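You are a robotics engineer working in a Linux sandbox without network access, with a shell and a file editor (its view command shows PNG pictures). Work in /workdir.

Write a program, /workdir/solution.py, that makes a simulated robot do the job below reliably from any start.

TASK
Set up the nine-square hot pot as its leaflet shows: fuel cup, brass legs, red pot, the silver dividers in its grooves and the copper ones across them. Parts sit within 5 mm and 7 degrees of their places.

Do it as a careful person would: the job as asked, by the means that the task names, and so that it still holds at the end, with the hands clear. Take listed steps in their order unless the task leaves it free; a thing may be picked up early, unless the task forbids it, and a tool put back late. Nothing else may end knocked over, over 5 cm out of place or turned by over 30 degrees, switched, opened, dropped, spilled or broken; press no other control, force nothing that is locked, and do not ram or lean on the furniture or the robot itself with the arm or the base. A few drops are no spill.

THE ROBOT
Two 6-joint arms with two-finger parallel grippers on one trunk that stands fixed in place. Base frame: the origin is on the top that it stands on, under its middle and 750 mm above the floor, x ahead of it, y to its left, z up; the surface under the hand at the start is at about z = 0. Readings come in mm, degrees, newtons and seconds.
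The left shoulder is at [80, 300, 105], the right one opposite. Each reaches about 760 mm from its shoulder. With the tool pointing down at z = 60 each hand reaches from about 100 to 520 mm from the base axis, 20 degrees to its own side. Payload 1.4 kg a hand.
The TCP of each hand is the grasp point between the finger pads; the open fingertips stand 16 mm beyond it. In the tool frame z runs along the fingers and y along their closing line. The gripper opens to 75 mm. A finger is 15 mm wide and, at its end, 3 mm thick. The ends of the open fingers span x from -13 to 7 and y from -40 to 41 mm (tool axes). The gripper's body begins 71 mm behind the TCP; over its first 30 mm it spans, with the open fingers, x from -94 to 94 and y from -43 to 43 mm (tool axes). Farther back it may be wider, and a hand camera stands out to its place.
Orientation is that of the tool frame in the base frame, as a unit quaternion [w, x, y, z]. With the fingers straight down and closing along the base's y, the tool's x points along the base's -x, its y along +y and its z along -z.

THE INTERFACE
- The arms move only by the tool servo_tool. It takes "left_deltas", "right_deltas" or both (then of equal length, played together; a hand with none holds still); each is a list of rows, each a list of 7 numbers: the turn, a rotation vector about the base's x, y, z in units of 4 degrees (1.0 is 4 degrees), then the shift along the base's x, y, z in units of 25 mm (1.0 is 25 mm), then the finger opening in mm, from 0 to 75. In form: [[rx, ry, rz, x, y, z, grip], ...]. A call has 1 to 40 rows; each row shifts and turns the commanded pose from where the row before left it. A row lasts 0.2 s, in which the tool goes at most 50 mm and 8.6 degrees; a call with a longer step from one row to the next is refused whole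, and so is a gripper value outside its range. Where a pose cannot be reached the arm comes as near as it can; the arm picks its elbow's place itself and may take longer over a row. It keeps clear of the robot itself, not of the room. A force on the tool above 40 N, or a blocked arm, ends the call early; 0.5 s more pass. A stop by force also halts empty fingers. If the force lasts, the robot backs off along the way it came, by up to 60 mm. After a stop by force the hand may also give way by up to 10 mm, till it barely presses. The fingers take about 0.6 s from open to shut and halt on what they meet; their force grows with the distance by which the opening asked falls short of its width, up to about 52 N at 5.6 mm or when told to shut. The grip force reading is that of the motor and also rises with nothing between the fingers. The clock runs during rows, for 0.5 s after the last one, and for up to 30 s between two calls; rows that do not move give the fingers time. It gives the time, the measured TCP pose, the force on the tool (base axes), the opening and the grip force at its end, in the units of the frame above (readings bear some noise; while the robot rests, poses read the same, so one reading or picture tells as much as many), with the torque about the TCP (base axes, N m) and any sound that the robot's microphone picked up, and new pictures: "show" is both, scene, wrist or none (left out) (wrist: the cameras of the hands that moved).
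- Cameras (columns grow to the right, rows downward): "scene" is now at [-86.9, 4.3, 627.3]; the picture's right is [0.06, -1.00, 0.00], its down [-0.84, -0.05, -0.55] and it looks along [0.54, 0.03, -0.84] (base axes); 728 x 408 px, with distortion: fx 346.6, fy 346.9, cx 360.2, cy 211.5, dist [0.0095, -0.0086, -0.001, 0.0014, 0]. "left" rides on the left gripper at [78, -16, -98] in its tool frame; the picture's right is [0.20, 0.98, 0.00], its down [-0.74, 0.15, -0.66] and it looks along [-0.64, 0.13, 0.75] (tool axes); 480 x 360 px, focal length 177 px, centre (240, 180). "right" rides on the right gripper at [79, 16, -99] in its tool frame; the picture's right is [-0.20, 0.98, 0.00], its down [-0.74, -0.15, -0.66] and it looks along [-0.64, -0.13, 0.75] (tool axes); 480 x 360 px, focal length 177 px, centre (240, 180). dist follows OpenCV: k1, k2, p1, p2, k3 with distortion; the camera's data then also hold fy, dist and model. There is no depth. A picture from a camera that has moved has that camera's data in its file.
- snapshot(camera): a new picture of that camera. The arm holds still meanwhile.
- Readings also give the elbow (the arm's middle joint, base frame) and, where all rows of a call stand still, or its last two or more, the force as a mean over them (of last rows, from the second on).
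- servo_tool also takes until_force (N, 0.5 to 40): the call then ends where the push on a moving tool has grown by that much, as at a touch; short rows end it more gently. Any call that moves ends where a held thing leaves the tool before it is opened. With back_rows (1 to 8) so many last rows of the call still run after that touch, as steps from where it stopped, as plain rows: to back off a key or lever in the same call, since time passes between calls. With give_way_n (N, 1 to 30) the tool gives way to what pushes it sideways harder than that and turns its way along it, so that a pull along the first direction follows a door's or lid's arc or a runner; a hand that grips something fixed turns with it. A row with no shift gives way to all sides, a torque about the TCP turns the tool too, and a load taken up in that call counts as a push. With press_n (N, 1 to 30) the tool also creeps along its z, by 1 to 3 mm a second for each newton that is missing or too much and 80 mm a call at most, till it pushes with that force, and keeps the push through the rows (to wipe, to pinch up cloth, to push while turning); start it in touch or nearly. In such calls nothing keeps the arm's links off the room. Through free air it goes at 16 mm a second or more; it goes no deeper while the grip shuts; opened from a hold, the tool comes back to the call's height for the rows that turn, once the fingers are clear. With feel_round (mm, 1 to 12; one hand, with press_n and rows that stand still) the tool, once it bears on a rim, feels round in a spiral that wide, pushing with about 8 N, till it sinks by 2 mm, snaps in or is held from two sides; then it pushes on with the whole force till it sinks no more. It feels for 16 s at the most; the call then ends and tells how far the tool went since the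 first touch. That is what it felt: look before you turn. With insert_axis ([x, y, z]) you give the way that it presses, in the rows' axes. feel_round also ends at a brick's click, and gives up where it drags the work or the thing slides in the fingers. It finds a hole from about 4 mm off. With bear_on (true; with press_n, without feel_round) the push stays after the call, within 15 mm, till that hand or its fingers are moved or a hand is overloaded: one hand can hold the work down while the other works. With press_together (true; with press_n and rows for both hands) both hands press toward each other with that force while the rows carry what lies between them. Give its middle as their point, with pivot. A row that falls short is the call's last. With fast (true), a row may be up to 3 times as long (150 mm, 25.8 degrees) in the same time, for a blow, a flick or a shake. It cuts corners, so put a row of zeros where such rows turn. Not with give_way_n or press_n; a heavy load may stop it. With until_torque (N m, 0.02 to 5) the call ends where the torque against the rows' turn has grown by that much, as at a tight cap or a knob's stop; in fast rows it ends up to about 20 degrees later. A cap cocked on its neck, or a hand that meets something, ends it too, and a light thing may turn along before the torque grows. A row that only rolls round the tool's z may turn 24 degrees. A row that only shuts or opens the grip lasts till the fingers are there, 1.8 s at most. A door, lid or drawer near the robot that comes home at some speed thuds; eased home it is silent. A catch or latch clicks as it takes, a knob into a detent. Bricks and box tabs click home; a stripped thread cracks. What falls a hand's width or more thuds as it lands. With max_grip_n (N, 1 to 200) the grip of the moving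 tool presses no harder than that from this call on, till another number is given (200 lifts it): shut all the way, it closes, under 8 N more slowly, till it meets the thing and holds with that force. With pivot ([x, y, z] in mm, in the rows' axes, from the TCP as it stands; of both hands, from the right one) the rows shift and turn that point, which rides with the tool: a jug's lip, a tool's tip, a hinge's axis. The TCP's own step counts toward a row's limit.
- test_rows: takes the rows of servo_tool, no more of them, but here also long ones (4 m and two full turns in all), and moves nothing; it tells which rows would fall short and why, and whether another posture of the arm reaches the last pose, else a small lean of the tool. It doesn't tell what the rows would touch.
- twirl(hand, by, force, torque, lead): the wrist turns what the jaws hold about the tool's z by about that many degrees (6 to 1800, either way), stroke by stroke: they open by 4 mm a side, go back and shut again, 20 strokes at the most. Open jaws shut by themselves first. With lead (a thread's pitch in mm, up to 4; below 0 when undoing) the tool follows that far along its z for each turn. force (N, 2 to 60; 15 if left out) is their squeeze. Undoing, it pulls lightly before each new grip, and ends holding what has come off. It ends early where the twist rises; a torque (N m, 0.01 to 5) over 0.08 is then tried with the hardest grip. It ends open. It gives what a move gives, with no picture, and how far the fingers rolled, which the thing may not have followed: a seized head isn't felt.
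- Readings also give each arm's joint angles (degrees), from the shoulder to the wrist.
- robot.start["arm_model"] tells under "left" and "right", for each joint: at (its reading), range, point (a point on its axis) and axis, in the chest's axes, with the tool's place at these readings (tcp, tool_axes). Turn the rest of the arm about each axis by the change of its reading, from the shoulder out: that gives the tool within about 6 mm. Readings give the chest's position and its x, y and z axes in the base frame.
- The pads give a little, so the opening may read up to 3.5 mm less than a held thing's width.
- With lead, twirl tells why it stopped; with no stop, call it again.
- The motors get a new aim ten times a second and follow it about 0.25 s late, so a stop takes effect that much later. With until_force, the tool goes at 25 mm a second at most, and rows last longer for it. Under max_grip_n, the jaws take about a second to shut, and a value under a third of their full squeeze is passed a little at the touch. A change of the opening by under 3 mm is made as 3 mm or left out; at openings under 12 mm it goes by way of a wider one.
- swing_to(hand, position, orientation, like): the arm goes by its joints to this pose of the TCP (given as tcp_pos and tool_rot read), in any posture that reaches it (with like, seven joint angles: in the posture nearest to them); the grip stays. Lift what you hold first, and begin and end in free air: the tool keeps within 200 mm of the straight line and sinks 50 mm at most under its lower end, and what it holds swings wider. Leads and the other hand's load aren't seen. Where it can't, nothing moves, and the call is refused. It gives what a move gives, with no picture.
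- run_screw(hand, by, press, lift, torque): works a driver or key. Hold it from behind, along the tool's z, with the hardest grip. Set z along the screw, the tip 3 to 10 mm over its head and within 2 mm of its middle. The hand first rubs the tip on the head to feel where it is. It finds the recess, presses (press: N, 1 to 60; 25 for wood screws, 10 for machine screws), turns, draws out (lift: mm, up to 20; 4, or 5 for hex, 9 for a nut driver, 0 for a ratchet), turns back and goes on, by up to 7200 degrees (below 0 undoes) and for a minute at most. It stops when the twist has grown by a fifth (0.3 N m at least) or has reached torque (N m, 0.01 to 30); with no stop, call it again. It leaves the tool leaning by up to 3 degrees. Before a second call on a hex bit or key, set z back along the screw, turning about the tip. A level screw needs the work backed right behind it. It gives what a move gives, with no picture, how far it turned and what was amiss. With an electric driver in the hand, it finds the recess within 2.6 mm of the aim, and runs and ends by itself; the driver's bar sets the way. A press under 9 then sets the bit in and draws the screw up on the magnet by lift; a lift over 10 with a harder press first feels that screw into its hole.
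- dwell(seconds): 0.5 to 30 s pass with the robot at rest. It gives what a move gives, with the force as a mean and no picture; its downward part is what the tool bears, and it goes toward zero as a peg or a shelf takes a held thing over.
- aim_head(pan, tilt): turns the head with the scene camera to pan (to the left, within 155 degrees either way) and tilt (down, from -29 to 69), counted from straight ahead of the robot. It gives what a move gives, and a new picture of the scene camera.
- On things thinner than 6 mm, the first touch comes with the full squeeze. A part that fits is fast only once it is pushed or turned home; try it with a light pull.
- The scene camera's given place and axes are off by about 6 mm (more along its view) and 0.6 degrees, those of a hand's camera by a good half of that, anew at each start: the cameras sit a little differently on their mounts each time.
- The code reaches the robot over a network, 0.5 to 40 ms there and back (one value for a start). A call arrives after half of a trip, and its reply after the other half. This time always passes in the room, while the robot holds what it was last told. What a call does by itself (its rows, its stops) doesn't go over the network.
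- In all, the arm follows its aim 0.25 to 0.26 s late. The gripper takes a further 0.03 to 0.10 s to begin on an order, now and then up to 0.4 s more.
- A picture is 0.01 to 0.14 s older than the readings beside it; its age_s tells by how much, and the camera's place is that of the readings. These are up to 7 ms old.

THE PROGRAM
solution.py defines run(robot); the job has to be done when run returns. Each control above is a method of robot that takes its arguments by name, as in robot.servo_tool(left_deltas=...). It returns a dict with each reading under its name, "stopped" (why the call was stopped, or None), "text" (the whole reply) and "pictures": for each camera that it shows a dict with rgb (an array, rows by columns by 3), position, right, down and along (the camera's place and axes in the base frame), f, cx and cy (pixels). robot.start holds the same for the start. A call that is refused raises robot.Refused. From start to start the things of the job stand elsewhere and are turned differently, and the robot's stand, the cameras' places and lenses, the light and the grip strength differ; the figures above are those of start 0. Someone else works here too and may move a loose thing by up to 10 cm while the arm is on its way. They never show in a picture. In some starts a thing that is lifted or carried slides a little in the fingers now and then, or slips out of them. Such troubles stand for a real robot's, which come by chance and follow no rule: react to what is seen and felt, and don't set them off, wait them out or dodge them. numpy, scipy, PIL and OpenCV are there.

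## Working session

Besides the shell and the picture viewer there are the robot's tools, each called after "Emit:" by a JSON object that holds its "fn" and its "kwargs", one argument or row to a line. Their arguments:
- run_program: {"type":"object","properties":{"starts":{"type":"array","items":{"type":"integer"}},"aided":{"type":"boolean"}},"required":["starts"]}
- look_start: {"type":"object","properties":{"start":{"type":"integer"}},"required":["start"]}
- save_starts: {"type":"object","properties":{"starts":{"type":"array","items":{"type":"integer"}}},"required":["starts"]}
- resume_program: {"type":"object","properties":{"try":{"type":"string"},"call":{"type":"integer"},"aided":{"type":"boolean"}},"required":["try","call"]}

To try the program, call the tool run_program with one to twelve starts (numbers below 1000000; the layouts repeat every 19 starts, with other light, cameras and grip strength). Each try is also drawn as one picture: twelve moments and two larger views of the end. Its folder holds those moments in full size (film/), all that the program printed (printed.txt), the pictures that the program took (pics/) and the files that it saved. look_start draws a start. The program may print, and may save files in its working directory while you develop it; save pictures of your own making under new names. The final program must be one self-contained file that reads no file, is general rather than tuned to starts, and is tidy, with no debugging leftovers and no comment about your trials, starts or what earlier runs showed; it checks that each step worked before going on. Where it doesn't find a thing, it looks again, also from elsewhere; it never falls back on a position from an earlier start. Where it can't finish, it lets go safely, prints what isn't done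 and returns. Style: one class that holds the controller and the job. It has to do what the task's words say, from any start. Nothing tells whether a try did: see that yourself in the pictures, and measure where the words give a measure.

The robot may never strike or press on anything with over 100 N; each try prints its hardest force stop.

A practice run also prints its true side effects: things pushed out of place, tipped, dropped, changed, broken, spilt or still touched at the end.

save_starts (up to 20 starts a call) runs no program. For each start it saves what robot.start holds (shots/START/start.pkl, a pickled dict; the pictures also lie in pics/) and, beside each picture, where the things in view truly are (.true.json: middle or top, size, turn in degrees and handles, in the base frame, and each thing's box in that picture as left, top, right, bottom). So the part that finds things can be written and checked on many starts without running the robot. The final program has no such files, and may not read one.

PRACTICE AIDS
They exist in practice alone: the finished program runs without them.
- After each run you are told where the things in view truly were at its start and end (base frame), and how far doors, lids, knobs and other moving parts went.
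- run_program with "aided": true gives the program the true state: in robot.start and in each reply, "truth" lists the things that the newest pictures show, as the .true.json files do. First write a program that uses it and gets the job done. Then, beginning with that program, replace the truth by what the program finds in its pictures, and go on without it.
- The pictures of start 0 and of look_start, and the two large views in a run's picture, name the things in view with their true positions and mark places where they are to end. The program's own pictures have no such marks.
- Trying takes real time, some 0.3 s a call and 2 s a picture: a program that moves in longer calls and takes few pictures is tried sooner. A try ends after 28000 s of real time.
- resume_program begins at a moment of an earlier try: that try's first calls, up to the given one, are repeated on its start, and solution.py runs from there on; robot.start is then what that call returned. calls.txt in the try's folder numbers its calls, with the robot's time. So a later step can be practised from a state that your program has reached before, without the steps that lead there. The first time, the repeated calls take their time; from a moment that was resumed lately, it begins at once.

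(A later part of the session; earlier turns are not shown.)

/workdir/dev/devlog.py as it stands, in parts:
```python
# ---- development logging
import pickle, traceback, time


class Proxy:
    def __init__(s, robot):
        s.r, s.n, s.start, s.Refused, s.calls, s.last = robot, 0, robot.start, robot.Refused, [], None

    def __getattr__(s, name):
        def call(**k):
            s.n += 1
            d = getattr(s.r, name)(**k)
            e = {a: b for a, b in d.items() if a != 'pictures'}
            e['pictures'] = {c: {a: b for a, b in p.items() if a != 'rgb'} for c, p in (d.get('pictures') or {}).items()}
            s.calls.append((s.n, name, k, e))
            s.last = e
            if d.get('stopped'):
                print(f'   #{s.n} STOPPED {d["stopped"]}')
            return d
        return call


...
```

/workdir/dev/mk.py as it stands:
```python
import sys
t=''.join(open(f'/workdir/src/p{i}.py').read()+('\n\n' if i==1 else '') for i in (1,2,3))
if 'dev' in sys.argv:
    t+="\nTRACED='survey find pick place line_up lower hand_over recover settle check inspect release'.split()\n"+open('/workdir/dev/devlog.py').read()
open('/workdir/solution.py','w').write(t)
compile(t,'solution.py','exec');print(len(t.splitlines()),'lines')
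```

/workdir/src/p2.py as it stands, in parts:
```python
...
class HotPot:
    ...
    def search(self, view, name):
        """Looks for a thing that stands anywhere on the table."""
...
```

View /workdir/runs/006_start2/film.png

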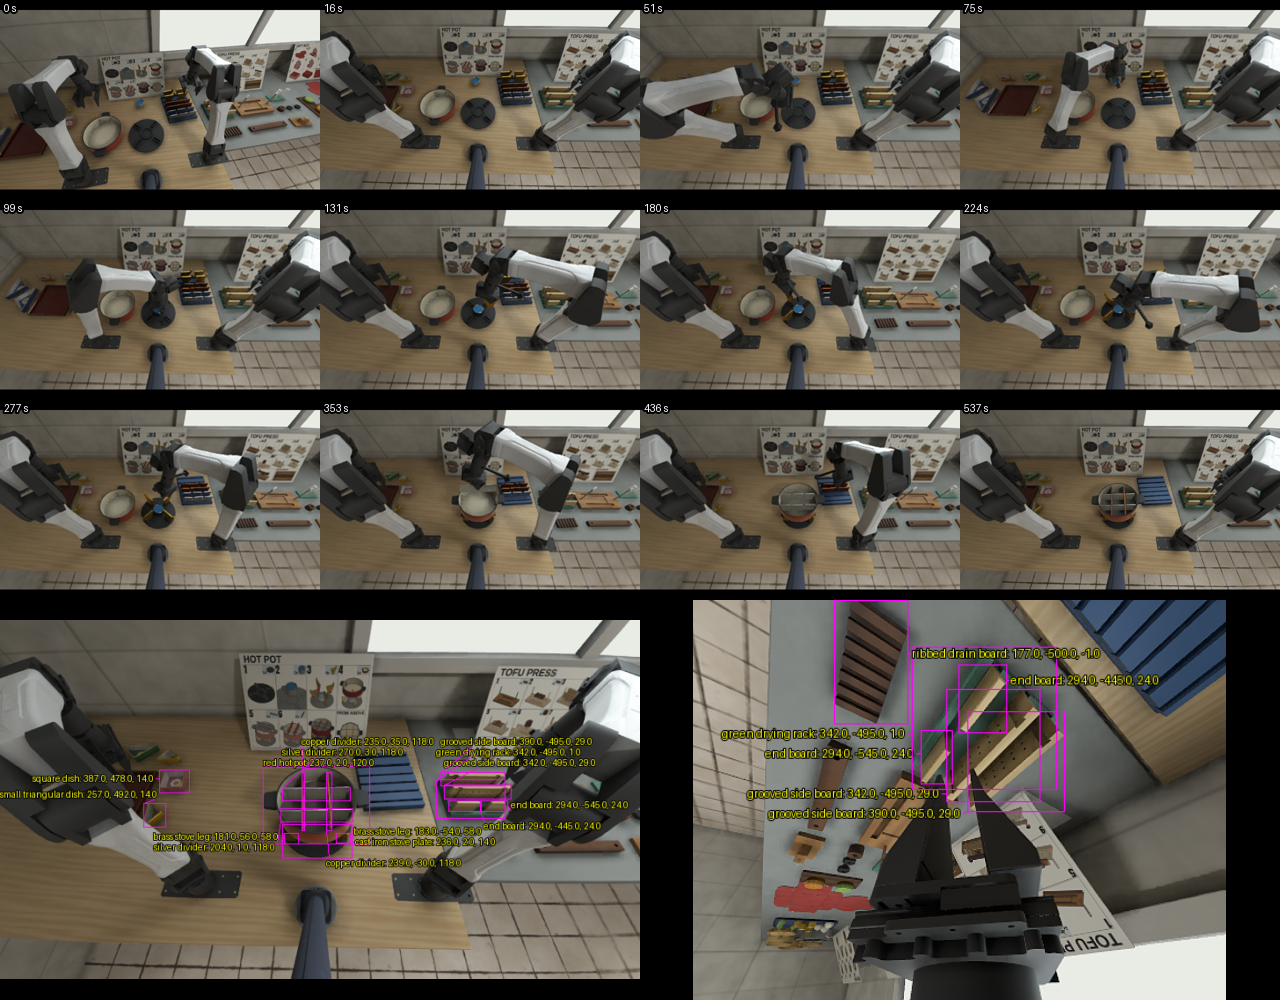

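```bash
cd /workdir; head -150 runs/006_start2/printed.txt | cut -c1-130
```

```text
#0 t=0 survey
     #5 l left      share 0.89 amount 52.95 surprise 2.02 moved [0. 0. 0.] [0. 0. 0.]
     #7 l left      share 0.89 amount 52.76 surprise 0.46 moved [0. 0. 0.] [0. 0. 0.]
     #10 r right     share 0.89 amount 52.70 surprise 1.42 moved [0. 0. 0.] [0. 0. 0.]
     #12 r right     share 0.91 amount 52.31 surprise 0.45 moved [0. 0. 0.] [0. 0. 0.]
#13 t=16 find ['plate', 'pot', 'cup', 'rack']
     #14 s plate     share 0.90 amount 143.71 surprise 1.00 moved [ 8.6 -1.4 -0. ] [0.  0.  0.4]
     #14 s pot       share 0.91 amount 108.64 surprise 0.71 moved [-2.7 -2.6  0. ] [-0.  -0.  -0.3]
     #14 s cup       share 0.99 amount 18.44 surprise 0.10 moved [-0.  -0.8 -0. ] [0. 0. 0.]
     #14 s rack      share 0.90 amount 264.49 surprise 0.63 moved [0.2 0.5 0. ] [ 0.  -0.  -1.3]
     #16 r plate     share 0.84 amount 252.95 surprise 1.37 moved [-1.1  2.2  0. ] [-0.  -0.   0.1]
     #16 r pot       share 0.80 amount 59.55 surprise 1.18 moved [ 0.  -0.9  0. ] [-0.  -0.   0.1]
     #16 r cup       share 0.94 amount 18.87 surprise 1.21 moved [ 1.2 -0.6  0. ] [ 0. -0.  0.]
     #16 r rack      share 0.85 amount 213.11 surprise 1.10 moved [-0.6 -0.4  0. ] [ 0.  -0.   0.1]
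     #18 r plate     share 0.87 amount 256.20 surprise 0.54 moved [ 0.5 -0.2 -0. ] [0.  0.  0.1]
     #18 r pot       share 0.83 amount 68.52 surprise 1.58 moved [-0.  -0.2  0. ] [ 0.   0.  -0.1]
     #18 r cup       share 0.95 amount 28.36 surprise 0.75 moved [0.2 0.4 0. ] [-0.  0.  0.]
     #18 r rack      share 0.00 amount 0.00 surprise 0.00 moved [0. 0. 0.] [0. 0. 0.]
     #20 r plate     share 0.88 amount 255.98 surprise 1.54 moved [0.2 1.  0. ] [-0.  -0.  -0.1]
     #20 r pot       share 0.91 amount 156.84 surprise 0.76 moved [ 0.1 -0.2  0. ] [-0.  0.  0.]
     #20 r cup       share 0.92 amount 14.46 surprise 0.57 moved [-0.1 -0.2  0. ] [ 0. -0.  0.]
     #20 r rack      share 0.84 amount 297.60 surprise 0.93 moved [-0.3 -0.4  0. ] [ 0.  0. -0.]
     #22 r rack      share 0.89 amount 385.33 surprise 1.86 moved [-2.2 -0.  -0. ] [-0.   0.  -0.1]
     #22 r plate     share 1.00 amount 6.51 surprise 1.76 moved [-0.1  0.  -0. ] [-0.  0.  0.]
     #22 r pot       share 0.00 amount 0.00 surprise 0.00 moved [0. 0. 0.] [0. 0. 0.]
     #22 r cup       share 0.83 amount 33.92 surprise 0.53 moved [-0.   0.1 -0. ] [-0.  0. -0.]
     #25 l plate     share 0.74 amount 254.84 surprise 1.67 moved [ 2.1 -0.2 -0. ] [-0.   0.  -0.1]
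     #25 l pot       share 0.87 amount 45.27 surprise 2.68 moved [-0.   1.1 -0.1] [ 0. -0.  0.]
     #25 l cup       share 0.89 amount 24.67 surprise 0.68 moved [-0.2 -0.1  0. ] [0. 0. 0.]
     #25 l rack      share 0.56 amount 93.92 surprise 1.60 moved [-0.  -0.3 -0. ] [ 0. -0.  0.]
     #27 l plate     share 0.82 amount 250.61 surprise 0.65 moved [-0.1 -0.1 -0. ] [0. 0. 0.]
     #27 l pot       share 0.86 amount 131.16 surprise 0.43 moved [-0.2  0.1  0. ] [-0.  0.  0.]
     #27 l cup       share 0.82 amount 13.48 surprise 0.20 moved [-0. -0.  0.] [ 0. -0.  0.]
     #27 l rack      share 0.59 amount 231.86 surprise 1.48 moved [ 0.  -0.2 -0. ] [ 0. -0.  0.]
     #29 l plate     share 0.77 amount 253.33 surprise 0.77 moved [ 0.2 -0.3  0. ] [ 0.  0. -0.]
     #29 l pot       share 1.00 amount 8.00 surprise 1.61 moved [-0.1  0.6 -0. ] [ 0.  -0.   0.1]
     #29 l cup       share 0.00 amount 0.00 surprise 0.00 moved [0. 0. 0.] [0. 0. 0.]
     #29 l rack      share 0.68 amount 259.15 surprise 1.84 moved [-0.   0.3 -0. ] [-0.  -0.   0.1]
     #31 l pot       share 0.74 amount 171.05 surprise 2.72 moved [-3.1 -0.1 -0. ] [-0.   0.   0.3]
     #31 l plate     share 0.63 amount 201.29 surprise 3.68 moved [ 0.3 -0.5 -0. ] [ 0.  0. -0.]
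     #31 l cup       share 0.84 amount 16.25 surprise 1.81 moved [-0.1 -0.2 -0. ] [-0. -0. -0.]
     #31 l rack      share 0.61 amount 217.46 surprise 0.76 moved [ 0.  -0.1 -0. ] [ 0. -0.  0.]
#31 t=63 pick <cup left>
     #33 l cup       share 0.70 amount 64.93 surprise 2.44 moved [ 0.5 -0.9  0. ] [ 0. -0. -0.]
     #38 l cup       share 0.64 amount 64.97 surprise 1.00 moved [-0. -0.  0.] [-0. -0. -0.]
     #44 l cup       share 0.72 amount 59.41 surprise 1.01 moved [1.5 0.  1.9] [0.1 0.1 0. ]
#44 t=81 place <cup left>
#45 t=86 line_up <cup left>
     #46 l cup       share 0.68 amount 57.81 surprise 0.40 moved [ 0.1 -0.  -0.2] [-0.1 -0.1  0. ]
     #46 l plate     share 0.79 amount 179.35 surprise 1.43 moved [-0.2  0.   0. ] [-0.  0.  0.]
     #51 l cup       share 0.64 amount 57.82 surprise 0.68 moved [-0. -0.  0.] [-0.1 -0.1  0. ]
     #51 l plate     share 0.74 amount 170.41 surprise 1.24 moved [ 0.  0. -0.] [-0.  0.  0.]
#51 t=90 lower <cup left>
     #61 l plate     share 0.81 amount 198.11 surprise 0.90 moved [-0. -0. -0.] [-0.  0.  0.]
     #61 l cup       share 0.60 amount 55.25 surprise 1.57 moved [-0.7 -0.4  0. ] [-0.  -0.1  0. ]
#61 t=104 pick <leg 2 right>
     #64 r rack      share 0.90 amount 456.14 surprise 1.94 moved [-0.4  0.2  0. ] [-0.  0. -0.]
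     #64 r leg 2     share 0.89 amount 43.03 surprise 0.94 moved [-0.2 -0.2  0. ] [-0.   0.1  0. ]
     #67 r rack      share 0.91 amount 447.85 surprise 0.67 moved [ 0.  0. -0.] [-0. -0.  0.]
     #67 r leg 2     share 0.91 amount 45.62 surprise 0.52 moved [-0.1  0.   0. ] [0. 0. 0.]
     #71 r leg 2     share 0.92 amount 24.09 surprise 1.09 moved [-0.  -1.3  0.9] [-0.7 -0.2  0.2]
#71 t=122 place <leg 2 right>
#73 t=136 line_up <leg 2 right>
     #74 r leg 2     share 0.89 amount 23.96 surprise 0.45 moved [-0.1  0.1 -0.5] [0.1 0.2 0. ]
     #74 r plate     share 0.89 amount 120.68 surprise 1.74 moved [-0.1 -0.3  0. ] [ 0. -0.  0.]
     #77 r leg 2     share 0.92 amount 24.82 surprise 0.40 moved [-0.2  0.2 -0.4] [-0.1 -0.   0. ]
     #77 r plate     share 0.94 amount 120.58 surprise 1.21 moved [-0. -0.  0.] [0. 0. 0.]
#77 t=138 lower <leg 2 right>
     #85 r plate     share 0.93 amount 101.79 surprise 1.10 moved [ 0.  -0.1  0. ] [ 0. -0.  0.]
     #85 r leg 2     share 0.83 amount 37.11 surprise 0.67 moved [ 0.2 -0.1 -0. ] [ 0.1  0.2 -0.1]
#85 t=150 pick <leg 1 right>
     #88 r rack      share 0.90 amount 471.53 surprise 1.02 moved [-0.3 -0.6  0. ] [ 0.   0.  -0.1]
     #88 r leg 1     share 0.93 amount 40.78 surprise 0.86 moved [-0.2 -0.   0. ] [0.  0.1 0.1]
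     #93 r rack      share 0.89 amount 467.88 surprise 1.43 moved [-0.1  0.3  0. ] [ 0. -0.  0.]
     #93 r leg 1     share 0.88 amount 43.68 surprise 1.04 moved [-0.1 -0.1  0. ] [-0.  -0.   0.1]
     #97 r leg 1     share 0.80 amount 23.85 surprise 0.66 moved [-0.  -0.4 -0. ] [-0.6 -0.2  0.1]
#97 t=172 place <leg 1 right>
#98 t=180 line_up <leg 1 right>
     #99 r leg 1     share 0.93 amount 23.66 surprise 0.35 moved [ 0.2  0.1 -0.7] [ 0.2 -0.1 -0. ]
     #99 r plate     share 0.91 amount 112.64 surprise 1.31 moved [-0.  -0.1  0. ] [ 0. -0. -0.]
     #104 r leg 1     share 0.85 amount 23.66 surprise 0.43 moved [ 0.1  0.1 -0.3] [-0.   0.1  0. ]
     #104 r plate     share 0.92 amount 113.49 surprise 0.88 moved [-0. -0. -0.] [ 0. -0. -0.]
#104 t=185 lower <leg 1 right>
     #115 r plate     share 0.91 amount 106.95 surprise 1.03 moved [ 0. -0. -0.] [ 0.  0. -0.]
     #115 r leg 1     share 0.92 amount 35.86 surprise 0.70 moved [ 0.  -0.1 -0. ] [ 0.2 -0.1 -0.2]
#115 t=201 pick <leg 3 right>
     #117 r rack      share 0.88 amount 286.15 surprise 0.76 moved [ 0.5  0.2 -0. ] [ 0.  -0.   0.1]
     #117 r leg 3     share 0.92 amount 35.62 surprise 0.36 moved [-0.  -0.2 -0. ] [-0.   0.1  0.1]
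     #121 r rack      share 0.89 amount 281.71 surprise 1.22 moved [-0.2  0.1  0. ] [ 0. -0.  0.]
     #121 r leg 3     share 0.89 amount 37.66 surprise 0.79 moved [-0.  0.  0.] [ 0.  -0.1 -0. ]
     #128 r leg 3     share 0.88 amount 31.13 surprise 0.94 moved [-0.1  1.4  1. ] [ 1.   0.2 -0. ]
#128 t=218 place <leg 3 right>
#129 t=224 line_up <leg 3 right>
     #130 r leg 3     share 0.90 amount 31.17 surprise 0.39 moved [-0.5 -0.5  0.4] [-0.  -0.1 -0. ]
     #130 r plate     share 0.77 amount 159.47 surprise 2.40 moved [ 0.1  0.1 -0. ] [-0.  0.  0.]
     #133 r leg 3     share 0.94 amount 31.16 surprise 0.38 moved [-0.1 -0.1  0.2] [ 0.1 -0.1  0. ]
     #133 r plate     share 0.75 amount 158.55 surprise 0.83 moved [ 0.  0. -0.] [-0.  0.  0.]
#133 t=227 lower <leg 3 right>
     #141 r plate     share 0.81 amount 165.02 surprise 1.16 moved [ 0.  0. -0.] [-0.  0.  0.]
     #141 r leg 3     share 0.93 amount 35.35 surprise 0.86 moved [ 0.  -0.1  0. ] [0.5 0.  0.1]
#141 t=238 pick <leg 4 right>
     #143 r rack      share 0.85 amount 472.74 surprise 0.42 moved [ 0.1 -0.   0. ] [ 0.  -0.   0.1]
     #143 r leg 4     share 0.89 amount 33.84 surprise 0.84 moved [-0.1 -0.7  0. ] [0. 0. 0.]
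     #146 r rack      share 0.87 amount 456.75 surprise 2.57 moved [-0.  -0.5  0. ] [-0.  0. -0.]
     #146 r leg 4     share 0.92 amount 36.03 surprise 0.38 moved [-0.  -0.1  0. ] [-0.  0. -0.]
     #152 r leg 4     share 0.86 amount 28.42 surprise 1.26 moved [-0.2  2.4  1.7] [1.3 0.2 0. ]
#152 t=254 place <leg 4 right>
#153 t=260 line_up <leg 4 right>
     #154 r leg 4     share 0.93 amount 28.37 surprise 0.34 moved [ 0.3 -0.3  0.2] [ 0.2  0.1 -0. ]
     #154 r plate     share 0.81 amount 140.72 surprise 1.65 moved [-0.  0.  0.] [-0. -0. -0.]
     #157 r leg 4     share 1.00 amount 28.39 surprise 0.29 moved [ 0.1 -0.1  0.1] [-0. -0.  0.]
     #157 r plate     share 0.78 amount 140.86 surprise 1.80 moved [-0.  0. -0.] [-0. -0. -0.]
#157 t=263 lower <leg 4 right>
     #167 r plate     share 0.84 amount 147.35 surprise 0.57 moved [-0. -0. -0.] [-0. -0.  0.]
     #167 r leg 4     share 0.92 amount 32.07 surprise 0.80 moved [ 0. -0.  0.] [ 0.3  0.5 -0. ]
#167 t=277 pick <pot left>
     #170 l pot       share 0.84 amount 190.18 surprise 2.76 moved [ 0.3 -0.   0. ] [ 0.  0. -0.]
     #173 l pot       share 0.79 amount 163.07 surprise 1.15 moved [0. 0. 0.] [0. 0. 0.]
     #178 l pot       share 0.79 amount 106.53 surprise 0.79 moved [1.  0.5 0. ] [-0.2 -0.7 -0.7]
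#178 t=298 place <pot left>
#179 t=305 line_up <pot left>
     #180 l pot       share 0.87 amount 105.51 surprise 0.68 moved [-0.1  0.3 -0.4] [0.1 0.  0.2]
     #180 l plate     share 0.88 amount 44.59 surprise 2.37 moved [ 0.2 -0.3 -0. ] [-0. -0. -0.]
     #185 l pot       share 0.82 amount 106.41 surprise 0.56 moved [-0.   0.1 -0. ] [0. 0. 0.]
     #185 l plate     share 0.88 amount 47.84 surprise 0.65 moved [ 0. -0.  0.] [-0. -0. -0.]
#185 t=310 lower <pot left>
     #195 l plate     share 0.89 amount 13.43 surprise 1.50 moved [0.  0.1 0. ] [-0. -0. -0.]
     #195 l pot       share 0.85 amount 181.16 surprise 1.58 moved [-0.5  0.4  0. ] [-0.  -0.   0.8]
#195 t=324 pick <silver 1 right>
     #198 r rack      share 0.92 amount 422.34 surprise 0.74 moved [-0.4  0.5  0. ] [ 0.   0.  -0.1]
     #198 r silver 1  share 0.94 amount 42.93 surprise 0.28 moved [-0.   0.1  0. ] [ 0.  0. -0.]
     #201 r rack      share 0.90 amount 379.07 surprise 2.37 moved [ 0.2 -0.5 -0. ] [-0. -0. -0.]
     #201 r silver 1  share 0.87 amount 44.80 surprise 0.46 moved [-0.  -0.1  0. ] [-0.  0. -0.]
     #206 r silver 1  share 0.90 amount 46.33 surprise 0.94 moved [ 0.  -0.4  2.5] [ 0.7  0.1 -0.1]
#206 t=347 place <silver 1 right>
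#207 t=353 line_up <silver 1 right>
     #208 r silver 1  share 0.92 amount 46.31 surprise 0.73 moved [ 0.   0.3 -0.4] [ 0.1 -0.   0.1]
     #208 r pot       share 0.87 amount 149.50 surprise 2.88 moved [ 0.3 -0.2  0. ] [0.1 0.  0.1]
     #212 r silver 1  share 0.90 amount 46.31 surprise 0.51 moved [ 0.  -0.1 -0.1] [-0.1 -0.  -0. ]
     #212 r pot       share 0.91 amount 152.32 surprise 3.14 moved [ 0.1 -0.1 -0. ] [0.1 0.  0. ]
#212 t=357 lower <silver 1 right>
     #227 r pot       share 0.95 amount 143.09 surprise 1.39 moved [ 0.1 -0.1 -0. ] [0.  0.  0.1]
     #227 r silver 1  share 0.93 amount 55.80 surprise 1.55 moved [0.3 1.  0.1] [-0.1  0.1 -0.1]
#227 t=379 pick <silver 2 right>
     #229 r rack      share 0.89 amount 433.00 surprise 1.12 moved [-0.2  0.6  0. ] [0.  0.  0.1]
     #229 r silver 2  share 0.94 amount 42.44 surprise 0.35 moved [-0.1  0.1  0. ] [-0.   0.1  0.1]
     #232 r rack      share 0.89 amount 411.67 surprise 0.87 moved [ 0.  -0.2  0. ] [-0.  0. -0.]
     #232 r silver 2  share 0.89 amount 46.15 surprise 0.56 moved [ 0. -0. -0.] [-0. -0. -0.]
     #238 r silver 2  share 0.92 amount 47.70 surprise 0.57 moved [-0.   0.1  0.9] [ 1. -0. -0.]
#238 t=395 place <silver 2 right>
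```

```bash
cd /workdir; python - <<'EOF'
t=open('dev/devlog.py').read()
t=t.replace("import pickle, traceback, time\n","""import pickle, traceback, time, builtins
TRACE = []


def trace(*a):
    TRACE.append(' '.join(map(str, a)))
    if '!!' in TRACE[-1] or 'STOPPED' in TRACE[-1] or 'Traceback' in TRACE[-1]:
        builtins.print(TRACE[-1])
""")
head,tail=t.split("class Proxy:")
tail=tail.replace("print(","trace(").replace("        trace('cpu'","        open('trace.txt', 'w').write('\\n'.join(TRACE))\n        print('cpu'")
open('dev/devlog.py','w').write(head+"class Proxy:"+tail)
EOF
python dev/mk.py dev; tail -25 solution.py
```

```text
1233 lines
            trace(f'#{s.robot.n} !! {name}: {e}')
            raise
    return method


for _name in TRACED:
    if hasattr(HotPot, _name):
        setattr(Dev, _name, traced(_name))


def run(robot):
    np.set_printoptions(precision=1, suppress=True, linewidth=170)
    P = Proxy(robot)
    J = Dev(P)
    try:
        J.run()
    except Exception:
        trace(traceback.format_exc())
    finally:
        for e in J.log:
            if 'a' in e and e['kind'] != 'fit':
                e['a'] = [{k: v for k, v in vars(x).items() if k != 'spec'} if isinstance(x, Record) else x for x in e['a']]
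        pickle.dump(dict(log=J.log, calls=P.calls, end=J.dump()), open('log.pkl', 'wb'))
        open('trace.txt', 'w').write('\n'.join(TRACE))
        print('cpu', time.process_time(), 'calls', P.n, 't', J.reading['t'])
```

Emit:
{"fn": "run_program", "kwargs": {
  "starts": [7,9,13,14,15],
  "aided": true
}}

```text
start 7: the program ran to its end; ended at 528 s after 313 calls; force stops 0; side effects: none; picture: runs/007_start7/film.png
truly, at the start (base frame, mm): cast iron stove plate middle [298.0, -123.0, 14.0], turned -98.0 degrees; fuel cup middle [483.0, -97.0, 19.0], turned 77.0 degrees; brass stove leg middle [335.0, -420.0, 54.0], turned -86.0 degrees; brass stove leg middle [329.0, -328.0, 54.0], turned -86.0 degrees; brass stove leg middle [378.0, -417.0, 54.0], turned -86.0 degrees; brass stove leg middle [372.0, -325.0, 54.0], turned -86.0 degrees; red hot pot middle [302.0, 127.0, 32.0], turned 6.0 degrees; silver divider middle [187.0, -383.0, 34.0], turned -86.0 degrees; silver divider middle [222.0, -380.0, 34.0], turned -86.0 degrees; copper divider middle [257.0, -378.0, 34.0], turned -86.0 degrees; copper divider middle [292.0, -376.0, 34.0], turned -86.0 degrees; square dish middle [387.0, 328.0, 14.0], turned -84.0 degrees; small triangular dish middle [497.0, 380.0, 14.0], turned -82.0 degrees; ribbed drain board middle [177.0, -650.0, -1.0], turned -86.0 degrees; end board middle [294.0, -595.0, 24.0], turned -90.0 degrees; small triangular dish middle [257.0, 342.0, 14.0], turned -170.0 degrees
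truly, at the end (base frame, mm): cast iron stove plate middle [298.0, -123.0, 14.0], turned -98.0 degrees; fuel cup middle [298.0, -123.0, 31.0], turned 39.0 degrees; brass stove leg middle [252.0, -61.0, 58.0], turned 127.0 degrees; brass stove leg middle [345.0, -184.0, 58.0], turned -53.0 degrees; brass stove leg middle [360.0, -76.0, 58.0], turned 37.0 degrees; brass stove leg middle [236.0, -170.0, 58.0], turned -143.0 degrees; red hot pot middle [298.0, -120.0, 120.0], turned -8.0 degrees; silver divider middle [293.0, -153.0, 118.0], turned -8.0 degrees; silver divider middle [302.0, -87.0, 118.0], turned -8.0 degrees; copper divider middle [331.0, -124.0, 118.0], turned 82.0 degrees; copper divider middle [266.0, -116.0, 118.0], turned 82.0 degrees; lacquer tray middle [317.0, 515.0, 9.0], turned -90.0 degrees; blue drying rack middle [281.0, -377.0, 11.0], turned -86.0 degrees; small triangular dish middle [257.0, 342.0, 14.0], turned -170.0 degrees; end board middle [294.0, -595.0, 24.0], turned -90.0 degrees; square dish middle [387.0, 328.0, 14.0], turned -84.0 degrees
cpu 26.929253101 calls 313 t 527.5

start 9: the program ran to its end; ended at 539 s after 336 calls; force stops 0; side effects: none; picture: runs/007_start9/film.png
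truly, at the start (base frame, mm): cast iron stove plate middle [237.0, -61.0, 14.0], turned -107.0 degrees; fuel cup middle [432.0, 5.0, 19.0], turned 3.0 degrees; brass stove leg middle [417.0, -359.0, 54.0], turned -84.0 degrees; brass stove leg middle [408.0, -268.0, 54.0], turned -84.0 degrees; brass stove leg middle [460.0, -355.0, 54.0], turned -84.0 degrees; brass stove leg middle [451.0, -264.0, 54.0], turned -84.0 degrees; red hot pot middle [346.0, 195.0, 32.0], turned -1.0 degrees; silver divider middle [268.0, -328.0, 34.0], turned -84.0 degrees; silver divider middle [303.0, -324.0, 34.0], turned -84.0 degrees; copper divider middle [338.0, -321.0, 34.0], turned -84.0 degrees; copper divider middle [373.0, -317.0, 34.0], turned -84.0 degrees; blue drying rack middle [362.0, -318.0, 11.0], turned -84.0 degrees; square dish middle [387.0, 378.0, 14.0], turned -84.0 degrees; small triangular dish middle [497.0, 430.0, 14.0], turned -82.0 degrees; small triangular dish middle [257.0, 392.0, 14.0], turned -170.0 degrees; end board middle [294.0, -545.0, 24.0], turned -90.0 degrees
truly, at the end (base frame, mm): cast iron stove plate middle [237.0, -61.0, 14.0], turned -107.0 degrees; brass stove leg middle [201.0, 6.0, 58.0], turned 118.0 degrees; brass stove leg middle [169.0, -98.0, 58.0], turned -152.0 degrees; brass stove leg middle [305.0, -25.0, 58.0], turned 28.0 degrees; red hot pot middle [237.0, -63.0, 120.0], turned -17.0 degrees; silver divider middle [227.0, -94.0, 118.0], turned -17.0 degrees; silver divider middle [246.0, -31.0, 118.0], turned -17.0 degrees; copper divider middle [269.0, -72.0, 118.0], turned -107.0 degrees; copper divider middle [205.0, -52.0, 118.0], turned -107.0 degrees; end board middle [294.0, -545.0, 24.0], turned -90.0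 degrees; small triangular dish middle [257.0, 392.0, 14.0], turned -170.0 degrees; lacquer tray middle [317.0, 565.0, 9.0], turned -90.0 degrees; grooved side board middle [342.0, -595.0, 29.0], turned -90.0 degrees; square dish middle [387.0, 378.0, 14.0], turned -84.0 degrees; green drying rack middle [342.0, -595.0, 1.0], turned -90.0 degrees; grooved side board middle [390.0, -595.0, 29.0], turned -90.0 degrees
cpu 29.425559632 calls 336 t 539.3

start 13: the program ran to its end; ended at 533 s after 323 calls; force stops 0; side effects: none; picture: runs/007_start13/film.png
truly, at the start (base frame, mm): cast iron stove plate middle [339.0, -68.0, 14.0], turned -89.0 degrees; fuel cup middle [497.0, 65.0, 19.0], turned 90.0 degrees; brass stove leg middle [366.0, -367.0, 54.0], turned -99.0 degrees; brass stove leg middle [381.0, -276.0, 54.0], turned -99.0 degrees; brass stove leg middle [408.0, -374.0, 54.0], turned -99.0 degrees; brass stove leg middle [423.0, -283.0, 54.0], turned -99.0 degrees; red hot pot middle [373.0, 208.0, 32.0], turned -5.0 degrees; silver divider middle [230.0, -297.0, 34.0], turned -99.0 degrees; silver divider middle [265.0, -303.0, 34.0], turned -99.0 degrees; copper divider middle [299.0, -309.0, 34.0], turned -99.0 degrees; copper divider middle [334.0, -315.0, 34.0], turned -99.0 degrees; square dish middle [387.0, 378.0, 14.0], turned -84.0 degrees; blue drying rack middle [323.0, -313.0, 11.0], turned -99.0 degrees; small triangular dish middle [497.0, 430.0, 14.0], turned -82.0 degrees; small triangular dish middle [257.0, 392.0, 14.0], turned -170.0 degrees; end board middle [294.0, -545.0, 24.0], turned -90.0 degrees
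truly, at the end (base frame, mm): cast iron stove plate middle [339.0, -68.0, 14.0], turned -89.0 degrees; brass stove leg middle [283.0, -14.0, 58.0], turned 136.0 degrees; brass stove leg middle [286.0, -123.0, 58.0], turned -134.0 degrees; brass stove leg middle [392.0, -12.0, 58.0], turned 46.0 degrees; red hot pot middle [339.0, -69.0, 120.0], turned 1.0 degrees; silver divider middle [337.0, -36.0, 118.0], turned -179.0 degrees; silver divider middle [339.0, -102.0, 118.0], turned -179.0 degrees; copper divider middle [306.0, -70.0, 118.0], turned -89.0 degrees; copper divider middle [371.0, -68.0, 118.0], turned -89.0 degrees; end board middle [294.0, -545.0, 24.0], turned -90.0 degrees; small triangular dish middle [257.0, 392.0, 14.0], turned -170.0 degrees; grooved side board middle [342.0, -595.0, 29.0], turned -90.0 degrees; lacquer tray middle [317.0, 565.0, 9.0], turned -90.0 degrees; square dish middle [387.0, 378.0, 14.0], turned -84.0 degrees; green drying rack middle [342.0, -595.0, 1.0], turned -90.0 degrees; grooved side board middle [390.0, -595.0, 29.0], turned -90.0 degrees
cpu 26.138174781 calls 323 t 532.5

start 14: the program ran to its end; ended at 539 s after 325 calls; force stops 0; side effects: none; picture: runs/007_start14/film.png
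truly, at the start (base frame, mm): cast iron stove plate middle [226.0, 35.0, 14.0], turned -160.0 degrees; fuel cup middle [472.0, 119.0, 19.0], turned 60.0 degrees; brass stove leg middle [348.0, -284.0, 54.0], turned -99.0 degrees; brass stove leg middle [362.0, -193.0, 54.0], turned -99.0 degrees; brass stove leg middle [390.0, -290.0, 54.0], turned -99.0 degrees; brass stove leg middle [405.0, -200.0, 54.0], turned -99.0 degrees; red hot pot middle [344.0, 296.0, 32.0], turned 1.0 degrees; silver divider middle [212.0, -215.0, 34.0], turned -99.0 degrees; silver divider middle [246.0, -221.0, 34.0], turned -99.0 degrees; copper divider middle [281.0, -226.0, 34.0], turned -99.0 degrees; copper divider middle [316.0, -232.0, 34.0], turned -99.0 degrees; blue drying rack middle [305.0, -230.0, 11.0], turned -99.0 degrees; end board middle [294.0, -445.0, 24.0], turned -90.0 degrees; square dish middle [387.0, 478.0, 14.0], turned -84.0 degrees; grooved side board middle [390.0, -495.0, 29.0], turned -90.0 degrees; grooved side board middle [342.0, -495.0, 29.0], turned -90.0 degrees
truly, at the end (base frame, mm): cast iron stove plate middle [226.0, 35.0, 14.0], turned -160.0 degrees; brass stove leg middle [193.0, -35.0, 58.0], turned -116.0 degrees; brass stove leg middle [156.0, 68.0, 58.0], turned 154.0 degrees; red hot pot middle [227.0, 33.0, 120.0], turned -70.0 degrees; silver divider middle [196.0, 23.0, 118.0], turned -70.0 degrees; silver divider middle [258.0, 45.0, 118.0], turned -70.0 degrees; copper divider middle [217.0, 65.0, 118.0], turned -161.0 degrees; copper divider middle [239.0, 3.0, 118.0], turned -160.0 degrees; end board middle [294.0, -445.0, 24.0], turned -90.0 degrees; grooved side board middle [342.0, -495.0, 29.0], turned -90.0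 degrees; end board middle [294.0, -545.0, 24.0], turned -90.0 degrees; small triangular dish middle [257.0, 492.0, 14.0], turned -170.0 degrees; green drying rack middle [342.0, -495.0, 1.0], turned -90.0 degrees; grooved side board middle [390.0, -495.0, 29.0], turned -90.0 degrees; ribbed drain board middle [177.0, -500.0, -1.0], turned -86.0 degrees; square dish middle [387.0, 478.0, 14.0], turned -84.0 degrees
cpu 25.673357844 calls 325 t 539.1

start 15: the program ran to its end; ended at 127 s after 70 calls; force stops 0; side effects: none; picture: runs/007_start15/film.png
truly, at the start (base frame, mm): cast iron stove plate middle [298.0, -29.0, 14.0], turned -103.0 degrees; fuel cup middle [483.0, 30.0, 19.0], turned 163.0 degrees; brass stove leg middle [426.0, -341.0, 54.0], turned -90.0 degrees; brass stove leg middle [426.0, -249.0, 54.0], turned -90.0 degrees; brass stove leg middle [469.0, -341.0, 54.0], turned -90.0 degrees; brass stove leg middle [469.0, -249.0, 54.0], turned -90.0 degrees; red hot pot middle [330.0, 259.0, 32.0], turned -5.0 degrees; silver divider middle [281.0, -295.0, 34.0], turned -90.0 degrees; silver divider middle [316.0, -295.0, 34.0], turned -90.0 degrees; copper divider middle [351.0, -295.0, 34.0], turned -90.0 degrees; copper divider middle [386.0, -295.0, 34.0], turned -90.0 degrees; blue drying rack middle [375.0, -295.0, 11.0], turned -90.0 degrees; square dish middle [387.0, 428.0, 14.0], turned -84.0 degrees; small triangular dish middle [497.0, 480.0, 14.0], turned -82.0 degrees; small triangular dish middle [257.0, 442.0, 14.0], turned -170.0 degrees; end board middle [294.0, -495.0, 24.0], turned -90.0 degrees
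truly, at the end (base frame, mm): cast iron stove plate middle [298.0, -29.0, 14.0], turned -103.0 degrees; fuel cup middle [297.0, -29.0, 31.0], turned 179.0 degrees; brass stove leg middle [201.0, -200.0, 41.0], turned -151.0 degrees; brass stove leg middle [426.0, -249.0, 54.0], turned -90.0 degrees; brass stove leg middle [469.0, -341.0, 54.0], turned -90.0 degrees; brass stove leg middle [469.0, -249.0, 54.0], turned -90.0 degrees; red hot pot middle [330.0, 259.0, 32.0], turned -5.0 degrees; silver divider middle [281.0, -295.0, 34.0], turned -90.0 degrees; silver divider middle [316.0, -295.0, 34.0], turned -90.0 degrees; copper divider middle [351.0, -295.0, 34.0], turned -90.0 degrees; copper divider middle [386.0, -295.0, 34.0], turned -90.0 degrees; small triangular dish middle [257.0, 442.0, 14.0], turned -170.0 degrees; blue drying rack middle [375.0, -295.0, 11.0], turned -90.0 degrees; square dish middle [387.0, 428.0, 14.0], turned -84.0 degrees; lacquer tray middle [317.0, 615.0, 9.0], turned -90.0 degrees; small triangular dish middle [497.0, 480.0, 14.0], turned -82.0 degrees
   #70 STOPPED stopped in row 32 (right hand): the held thing left the tool; the commanded pose is now the measured one
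#70 !! place: the right arm stopped short: stopped in row 32 (right hand): the held thing left the tool; the commanded pose is now the measured one
Traceback (most recent call last):
  File "solution.py", line 1224, in run
    J.run()
    ~~~~~^^
  File "solution.py", line 1130, in run
    self.place(plan)
    ~~~~~~~~~~^^^^^^
  File "solution.py", line 1207, in method
    return getattr(HotPot, name)(s, *a, **k)
           ~~~~~~~~~~~~~~~~~~~~~^^^^^^^^^^^^
  File "solution.py", line 1107, in place
    self.travel(hand, self.tool_for(plan, spec.hover + 12))
    ~~~~~~~~~~~^^^^^^^^^^^^^^^^^^^^^^^^^^^^^^^^^^^^^^^^^^^^
  File "solution.py", line 956, in travel
    self.follow(hand, path, 28 if self.held[hand] else 44)
    ~~~~~~~~~~~^^^^^^^^^^^^^^^^^^^^^^^^^^^^^^^^^^^^^^^^^^^
  File "solution.py", line 949, in follow
    self.play(hand, [forward(hand, q) for q in timed])
    ~~~~~~~~~^^^^^^^^^^^^^^^^^^^^^^^^^^^^^^^^^^^^^^^^^
  File "solution.py", line 930, in play
    raise RuntimeError(f'the {hand} arm stopped short: {self.reading["stopped"]}')
RuntimeError: the right arm stopped short: stopped in row 32 (right hand): the held thing left the tool; the commanded pose is now the measured one

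cpu 12.499616057 calls 70 t 127.3
```

View /workdir/runs/007_start15/film.png

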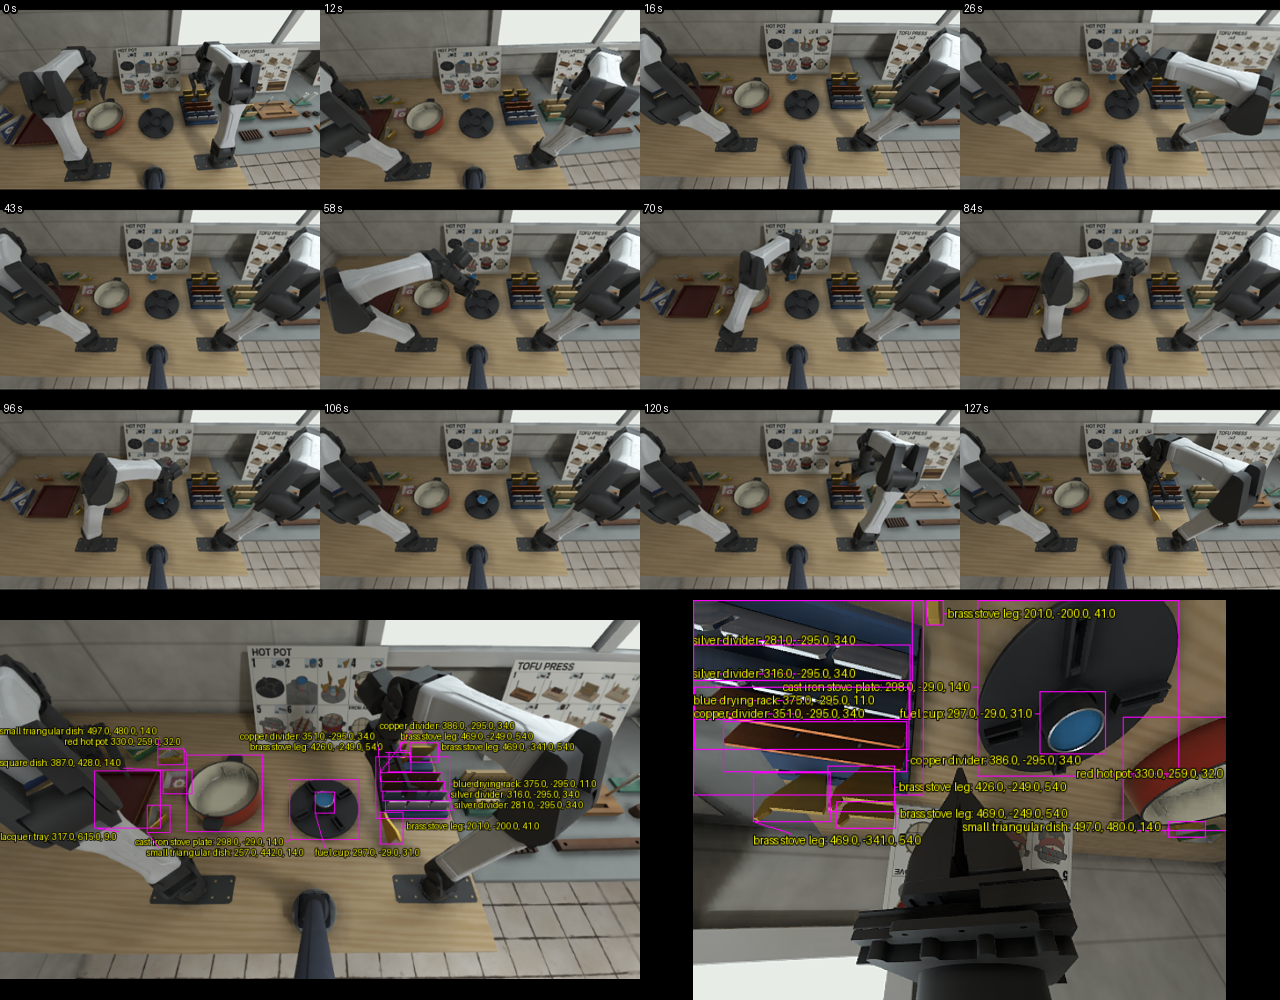

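```bash
cd /workdir; tail -32 runs/007_start15/trace.txt | head -14| cut -c1-130; python - <<'EOF'
import pickle,numpy as np
np.set_printoptions(precision=1,suppress=True,linewidth=170)
L=pickle.load(open('runs/007_start15/log.pkl','rb'))
for n,name,k,e in L['calls'][-6:]:
    print(n,name,{a:(len(b) if isinstance(b,list) else b) for a,b in k.items()},e.get('right_tcp_pos'),e.get('right_gripper_width'),e.get('right_finger_force'),e.get('t'))
print(L['calls'][-1][3]['text']); print(L['calls'][-1][3].keys())
print(np.array(L['calls'][-1][2]['right_deltas'])*[4,4,4,25,25,25,1])
EOF
```

```text
     #58 l cup       share 0.82 amount 56.41 surprise 1.59 moved [-0.4 -0.5  0.1] [ 0.  -0.1 -0. ]
#58 t=101 pick <leg 2 right>
     #61 r rack      share 0.91 amount 451.66 surprise 1.81 moved [-0.3  0.2  0. ] [-0.  0. -0.]
     #61 r leg 2     share 0.91 amount 43.53 surprise 0.86 moved [-0.2 -0.4  0. ] [-0.  0. -0.]
     #64 r rack      share 0.93 amount 455.17 surprise 0.81 moved [-0.  0. -0.] [-0. -0. -0.]
     #64 r leg 2     share 0.94 amount 45.75 surprise 0.63 moved [-0.1 -0.1  0. ] [-0.  0. -0.]
     #69 r leg 2     share 0.92 amount 24.29 surprise 1.33 moved [-0.1 -1.5  1. ] [-0.7 -0.2  0.2]
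#69 t=120 place <leg 2 right>
   #70 STOPPED stopped in row 32 (right hand): the held thing left the tool; the commanded pose is now the measured one
#70 !! place: the right arm stopped short: stopped in row 32 (right hand): the held thing left the tool; the commanded pose is now
Traceback (most recent call last):
  File "solution.py", line 1224, in run
    J.run()
    ~~~~~^^
65 servo_tool {'right_deltas': 7} [424.8, -330.8, 67.8] 26.1 0.0 115.2
66 servo_tool {'right_deltas': 3} [424.9, -331.5, 64.3] 26.1 0.1 116.3
67 servo_tool {'right_deltas': 5, 'max_grip_n': 200} [425.6, -332.1, 64.4] 6.7 51.7 118.1
68 servo_tool {'right_deltas': 9} [426.4, -333.1, 94.1] 6.7 51.6 120.4
69 snapshot {'camera': 'right'} None None None None
70 servo_tool {'right_deltas': 40} [297.3, -156.5, 148.2] 0.0 39.9 127.3
t: 127.3
left_tcp_pos: [264.8, 471.1, 176.6]
left_tool_rot: [0.08, -0.341, 0.936, 0.026]
left_ft_force: [0.7, 0.7, 1.0]
left_moment: [0.04, 0.01, 0.01]
left_gripper_width: 75.1
left_finger_force: 0.0
left_joint angles: [-40.1, 0.6, 0.0, 91.3, 78.4, 89.7, -0.1]
left_elbow: [78.1, 314.9, 369.2]
right_tcp_pos: [297.3, -156.5, 148.2]
right_tool_rot: [0.115, -0.241, 0.963, 0.046]
right_ft_force: [0.0, -0.9, 0.8]
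right_moment: [-0.08, 0.01, -0.03]
right_gripper_width: 0.0
right_finger_force: 39.9
right_joint angles: [29.9, -2.2, 0.0, 100.7, 67.3, 88.5, 2.1]
right_elbow: [69.0, -294.9, 368.9]
right joints allow a turn about the tool's z of: [120.0, -130.0]
chest position: [-0.1, -0.0, 105.1]
chest axes: [[1.0, 0.0, 0.0], [0.0, 1.0, 0.0], [0.0, 0.0, 1.0]]
head pan, tilt: [0.1, 58.1]
stopped in row 32 (right hand): the held thing left the tool; the commanded pose is now the measured one
dict_keys(['stopped', 'text', 't', 'left_tcp_pos', 'left_tool_rot', 'left_ft_force', 'left_moment', 'left_gripper_width', 'left_finger_force', 'left_joint angles', 'left_elbow', 'right_tcp_pos', 'right_tool_rot', 'right_ft_force', 'right_moment', 'right_gripper_width', 'right_finger_force', 'right_joint angles', 'right_elbow', "right joints allow a turn about the tool's z of", 'chest position', 'chest axes', 'head pan, tilt', 'stopped in row 32 (right hand)', 'truth', 'pictures'])
[[  0.    0.    0.    0.    0.    0.9   0. ]
 [  0.    0.    0.    0.    0.    2.7   0. ]
 [  0.    0.    0.    0.    0.    4.5   0. ]
 [  0.    0.    0.    0.1   0.    6.2   0. ]
 [  0.    0.    0.    0.1   0.    7.8   0. ]
 [  0.    0.    0.    0.1   0.    9.3   0. ]
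 [  0.    0.    0.    0.1   0.   10.8   0. ]
 [  0.    0.    0.   -3.    0.4   9.2   0. ]
 [  0.    0.   -0.  -13.6   1.5  -0.    0. ]
 [  0.    0.   -0.  -14.8   1.7   0.    0. ]
 [  0.    0.   -0.  -16.1   1.8   0.    0. ]
 [  0.    0.   -0.  -17.2   1.9   0.    0. ]
 [  0.   -0.    3.4  -5.7   7.1  -0.    0. ]
 [  0.   -0.1   4.9  -1.4   9.3  -0.    0. ]
 [  0.   -0.1   5.1  -1.7   9.5  -0.    0. ]
 [  0.   -0.1   5.3  -2.    9.6  -0.    0. ]
 [  0.   -0.1   5.6  -2.3   9.7  -0.    0. ]
 [  0.   -0.1   5.8  -2.7   9.6   0.    0. ]
 [  0.   -0.1   5.9  -2.9   9.6   0.    0. ]
 [  0.1  -0.1   6.1  -3.2   9.5   0.    0. ]
 [  0.1  -0.1   6.3  -3.4   9.3   0.    0. ]
 [  0.1  -0.1   6.4  -3.6   9.2   0.    0. ]
 [  0.1  -0.1   6.5  -3.7   9.    0.    0. ]
 [  0.1  -0.2   6.6  -3.8   8.8   0.    0. ]
 [  0.1  -0.2   6.7  -3.9   8.6   0.    0. ]
 [  0.1  -0.2   6.8  -3.9   8.5   0.    0. ]
 [  0.1  -0.2   6.8  -3.9   8.3   0.    0. ]
 [  0.1  -0.2   6.9  -3.9   8.2   0.    0. ]
 [  0.1  -0.2   6.9  -3.9   8.2   0.    0. ]
 [  0.2  -0.2   6.9  -3.8   8.1   0.    0. ]
 [  0.2  -0.2   6.9  -3.8   8.1   0.1   0. ]
 [  0.2  -0.2   6.9  -3.8   8.1   0.1   0. ]
 [  0.2  -0.2   6.8  -3.8   8.2   0.1   0. ]
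 [  0.2  -0.2   6.8  -3.9   8.3   0.1   0. ]
 [  0.2  -0.2   6.7  -3.9   8.3   0.1   0. ]
 [  0.2  -0.2   6.6  -4.    8.4   0.1   0. ]
 [  0.2  -0.2   6.5  -4.2   8.5   0.1   0. ]
 [  0.2  -0.2   6.4  -4.3   8.5   0.1   0. ]
 [  0.2  -0.2   6.3  -4.5   8.5   0.1   0. ]
 [  0.2  -0.2   6.1  -4.7   8.5   0.1   0. ]]
```

```bash
cd /workdir; cat > dev/odd.py <<'EOF'
import sys,re,glob
# prints the fits that were poor or surprising
for d in sys.argv[1:]:
    print('==',d);ctx=''
    for l in open(d+'/trace.txt'):
        l=l.rstrip()
        if l.startswith('#'): ctx=l
        m=re.search(r'share ([\d.]+) amount ([\d.]+) surprise ([\d.]+)',l)
        if m:
            s,a,u=map(float,m.groups())
            if a>0 and (s<.62 or u>3.5): print(ctx[:34].ljust(34),re.sub(' +',' ',l)[:110])
        elif '!!' in l: print(l[:150])
EOF
python dev/odd.py runs/007_start{7,9,13,14,15}; grep -c lower runs/007*/trace.txt
```

```text
== runs/007_start7
#13 t=17 find ['plate', 'pot', 'cu  #31 l pot share 0.96 amount 178.17 surprise 3.74 moved [-1.1 0.2 -0. ] [0. 0. 0.1]
== runs/007_start9
#13 t=17 find ['plate', 'pot', 'cu  #14 s rack share 0.56 amount 349.00 surprise 1.15 moved [ 33.6 -11.6 0. ] [ 0. -0. 4.1]
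== runs/007_start13
== runs/007_start14
== runs/007_start15
#70 !! place: the right arm stopped short: stopped in row 32 (right hand): the held thing left the tool; the commanded pose is now the measured one
runs/007_start13/trace.txt:10
runs/007_start14/trace.txt:10
runs/007_start15/trace.txt:1
runs/007_start7/trace.txt:10
runs/007_start9/trace.txt:10
```

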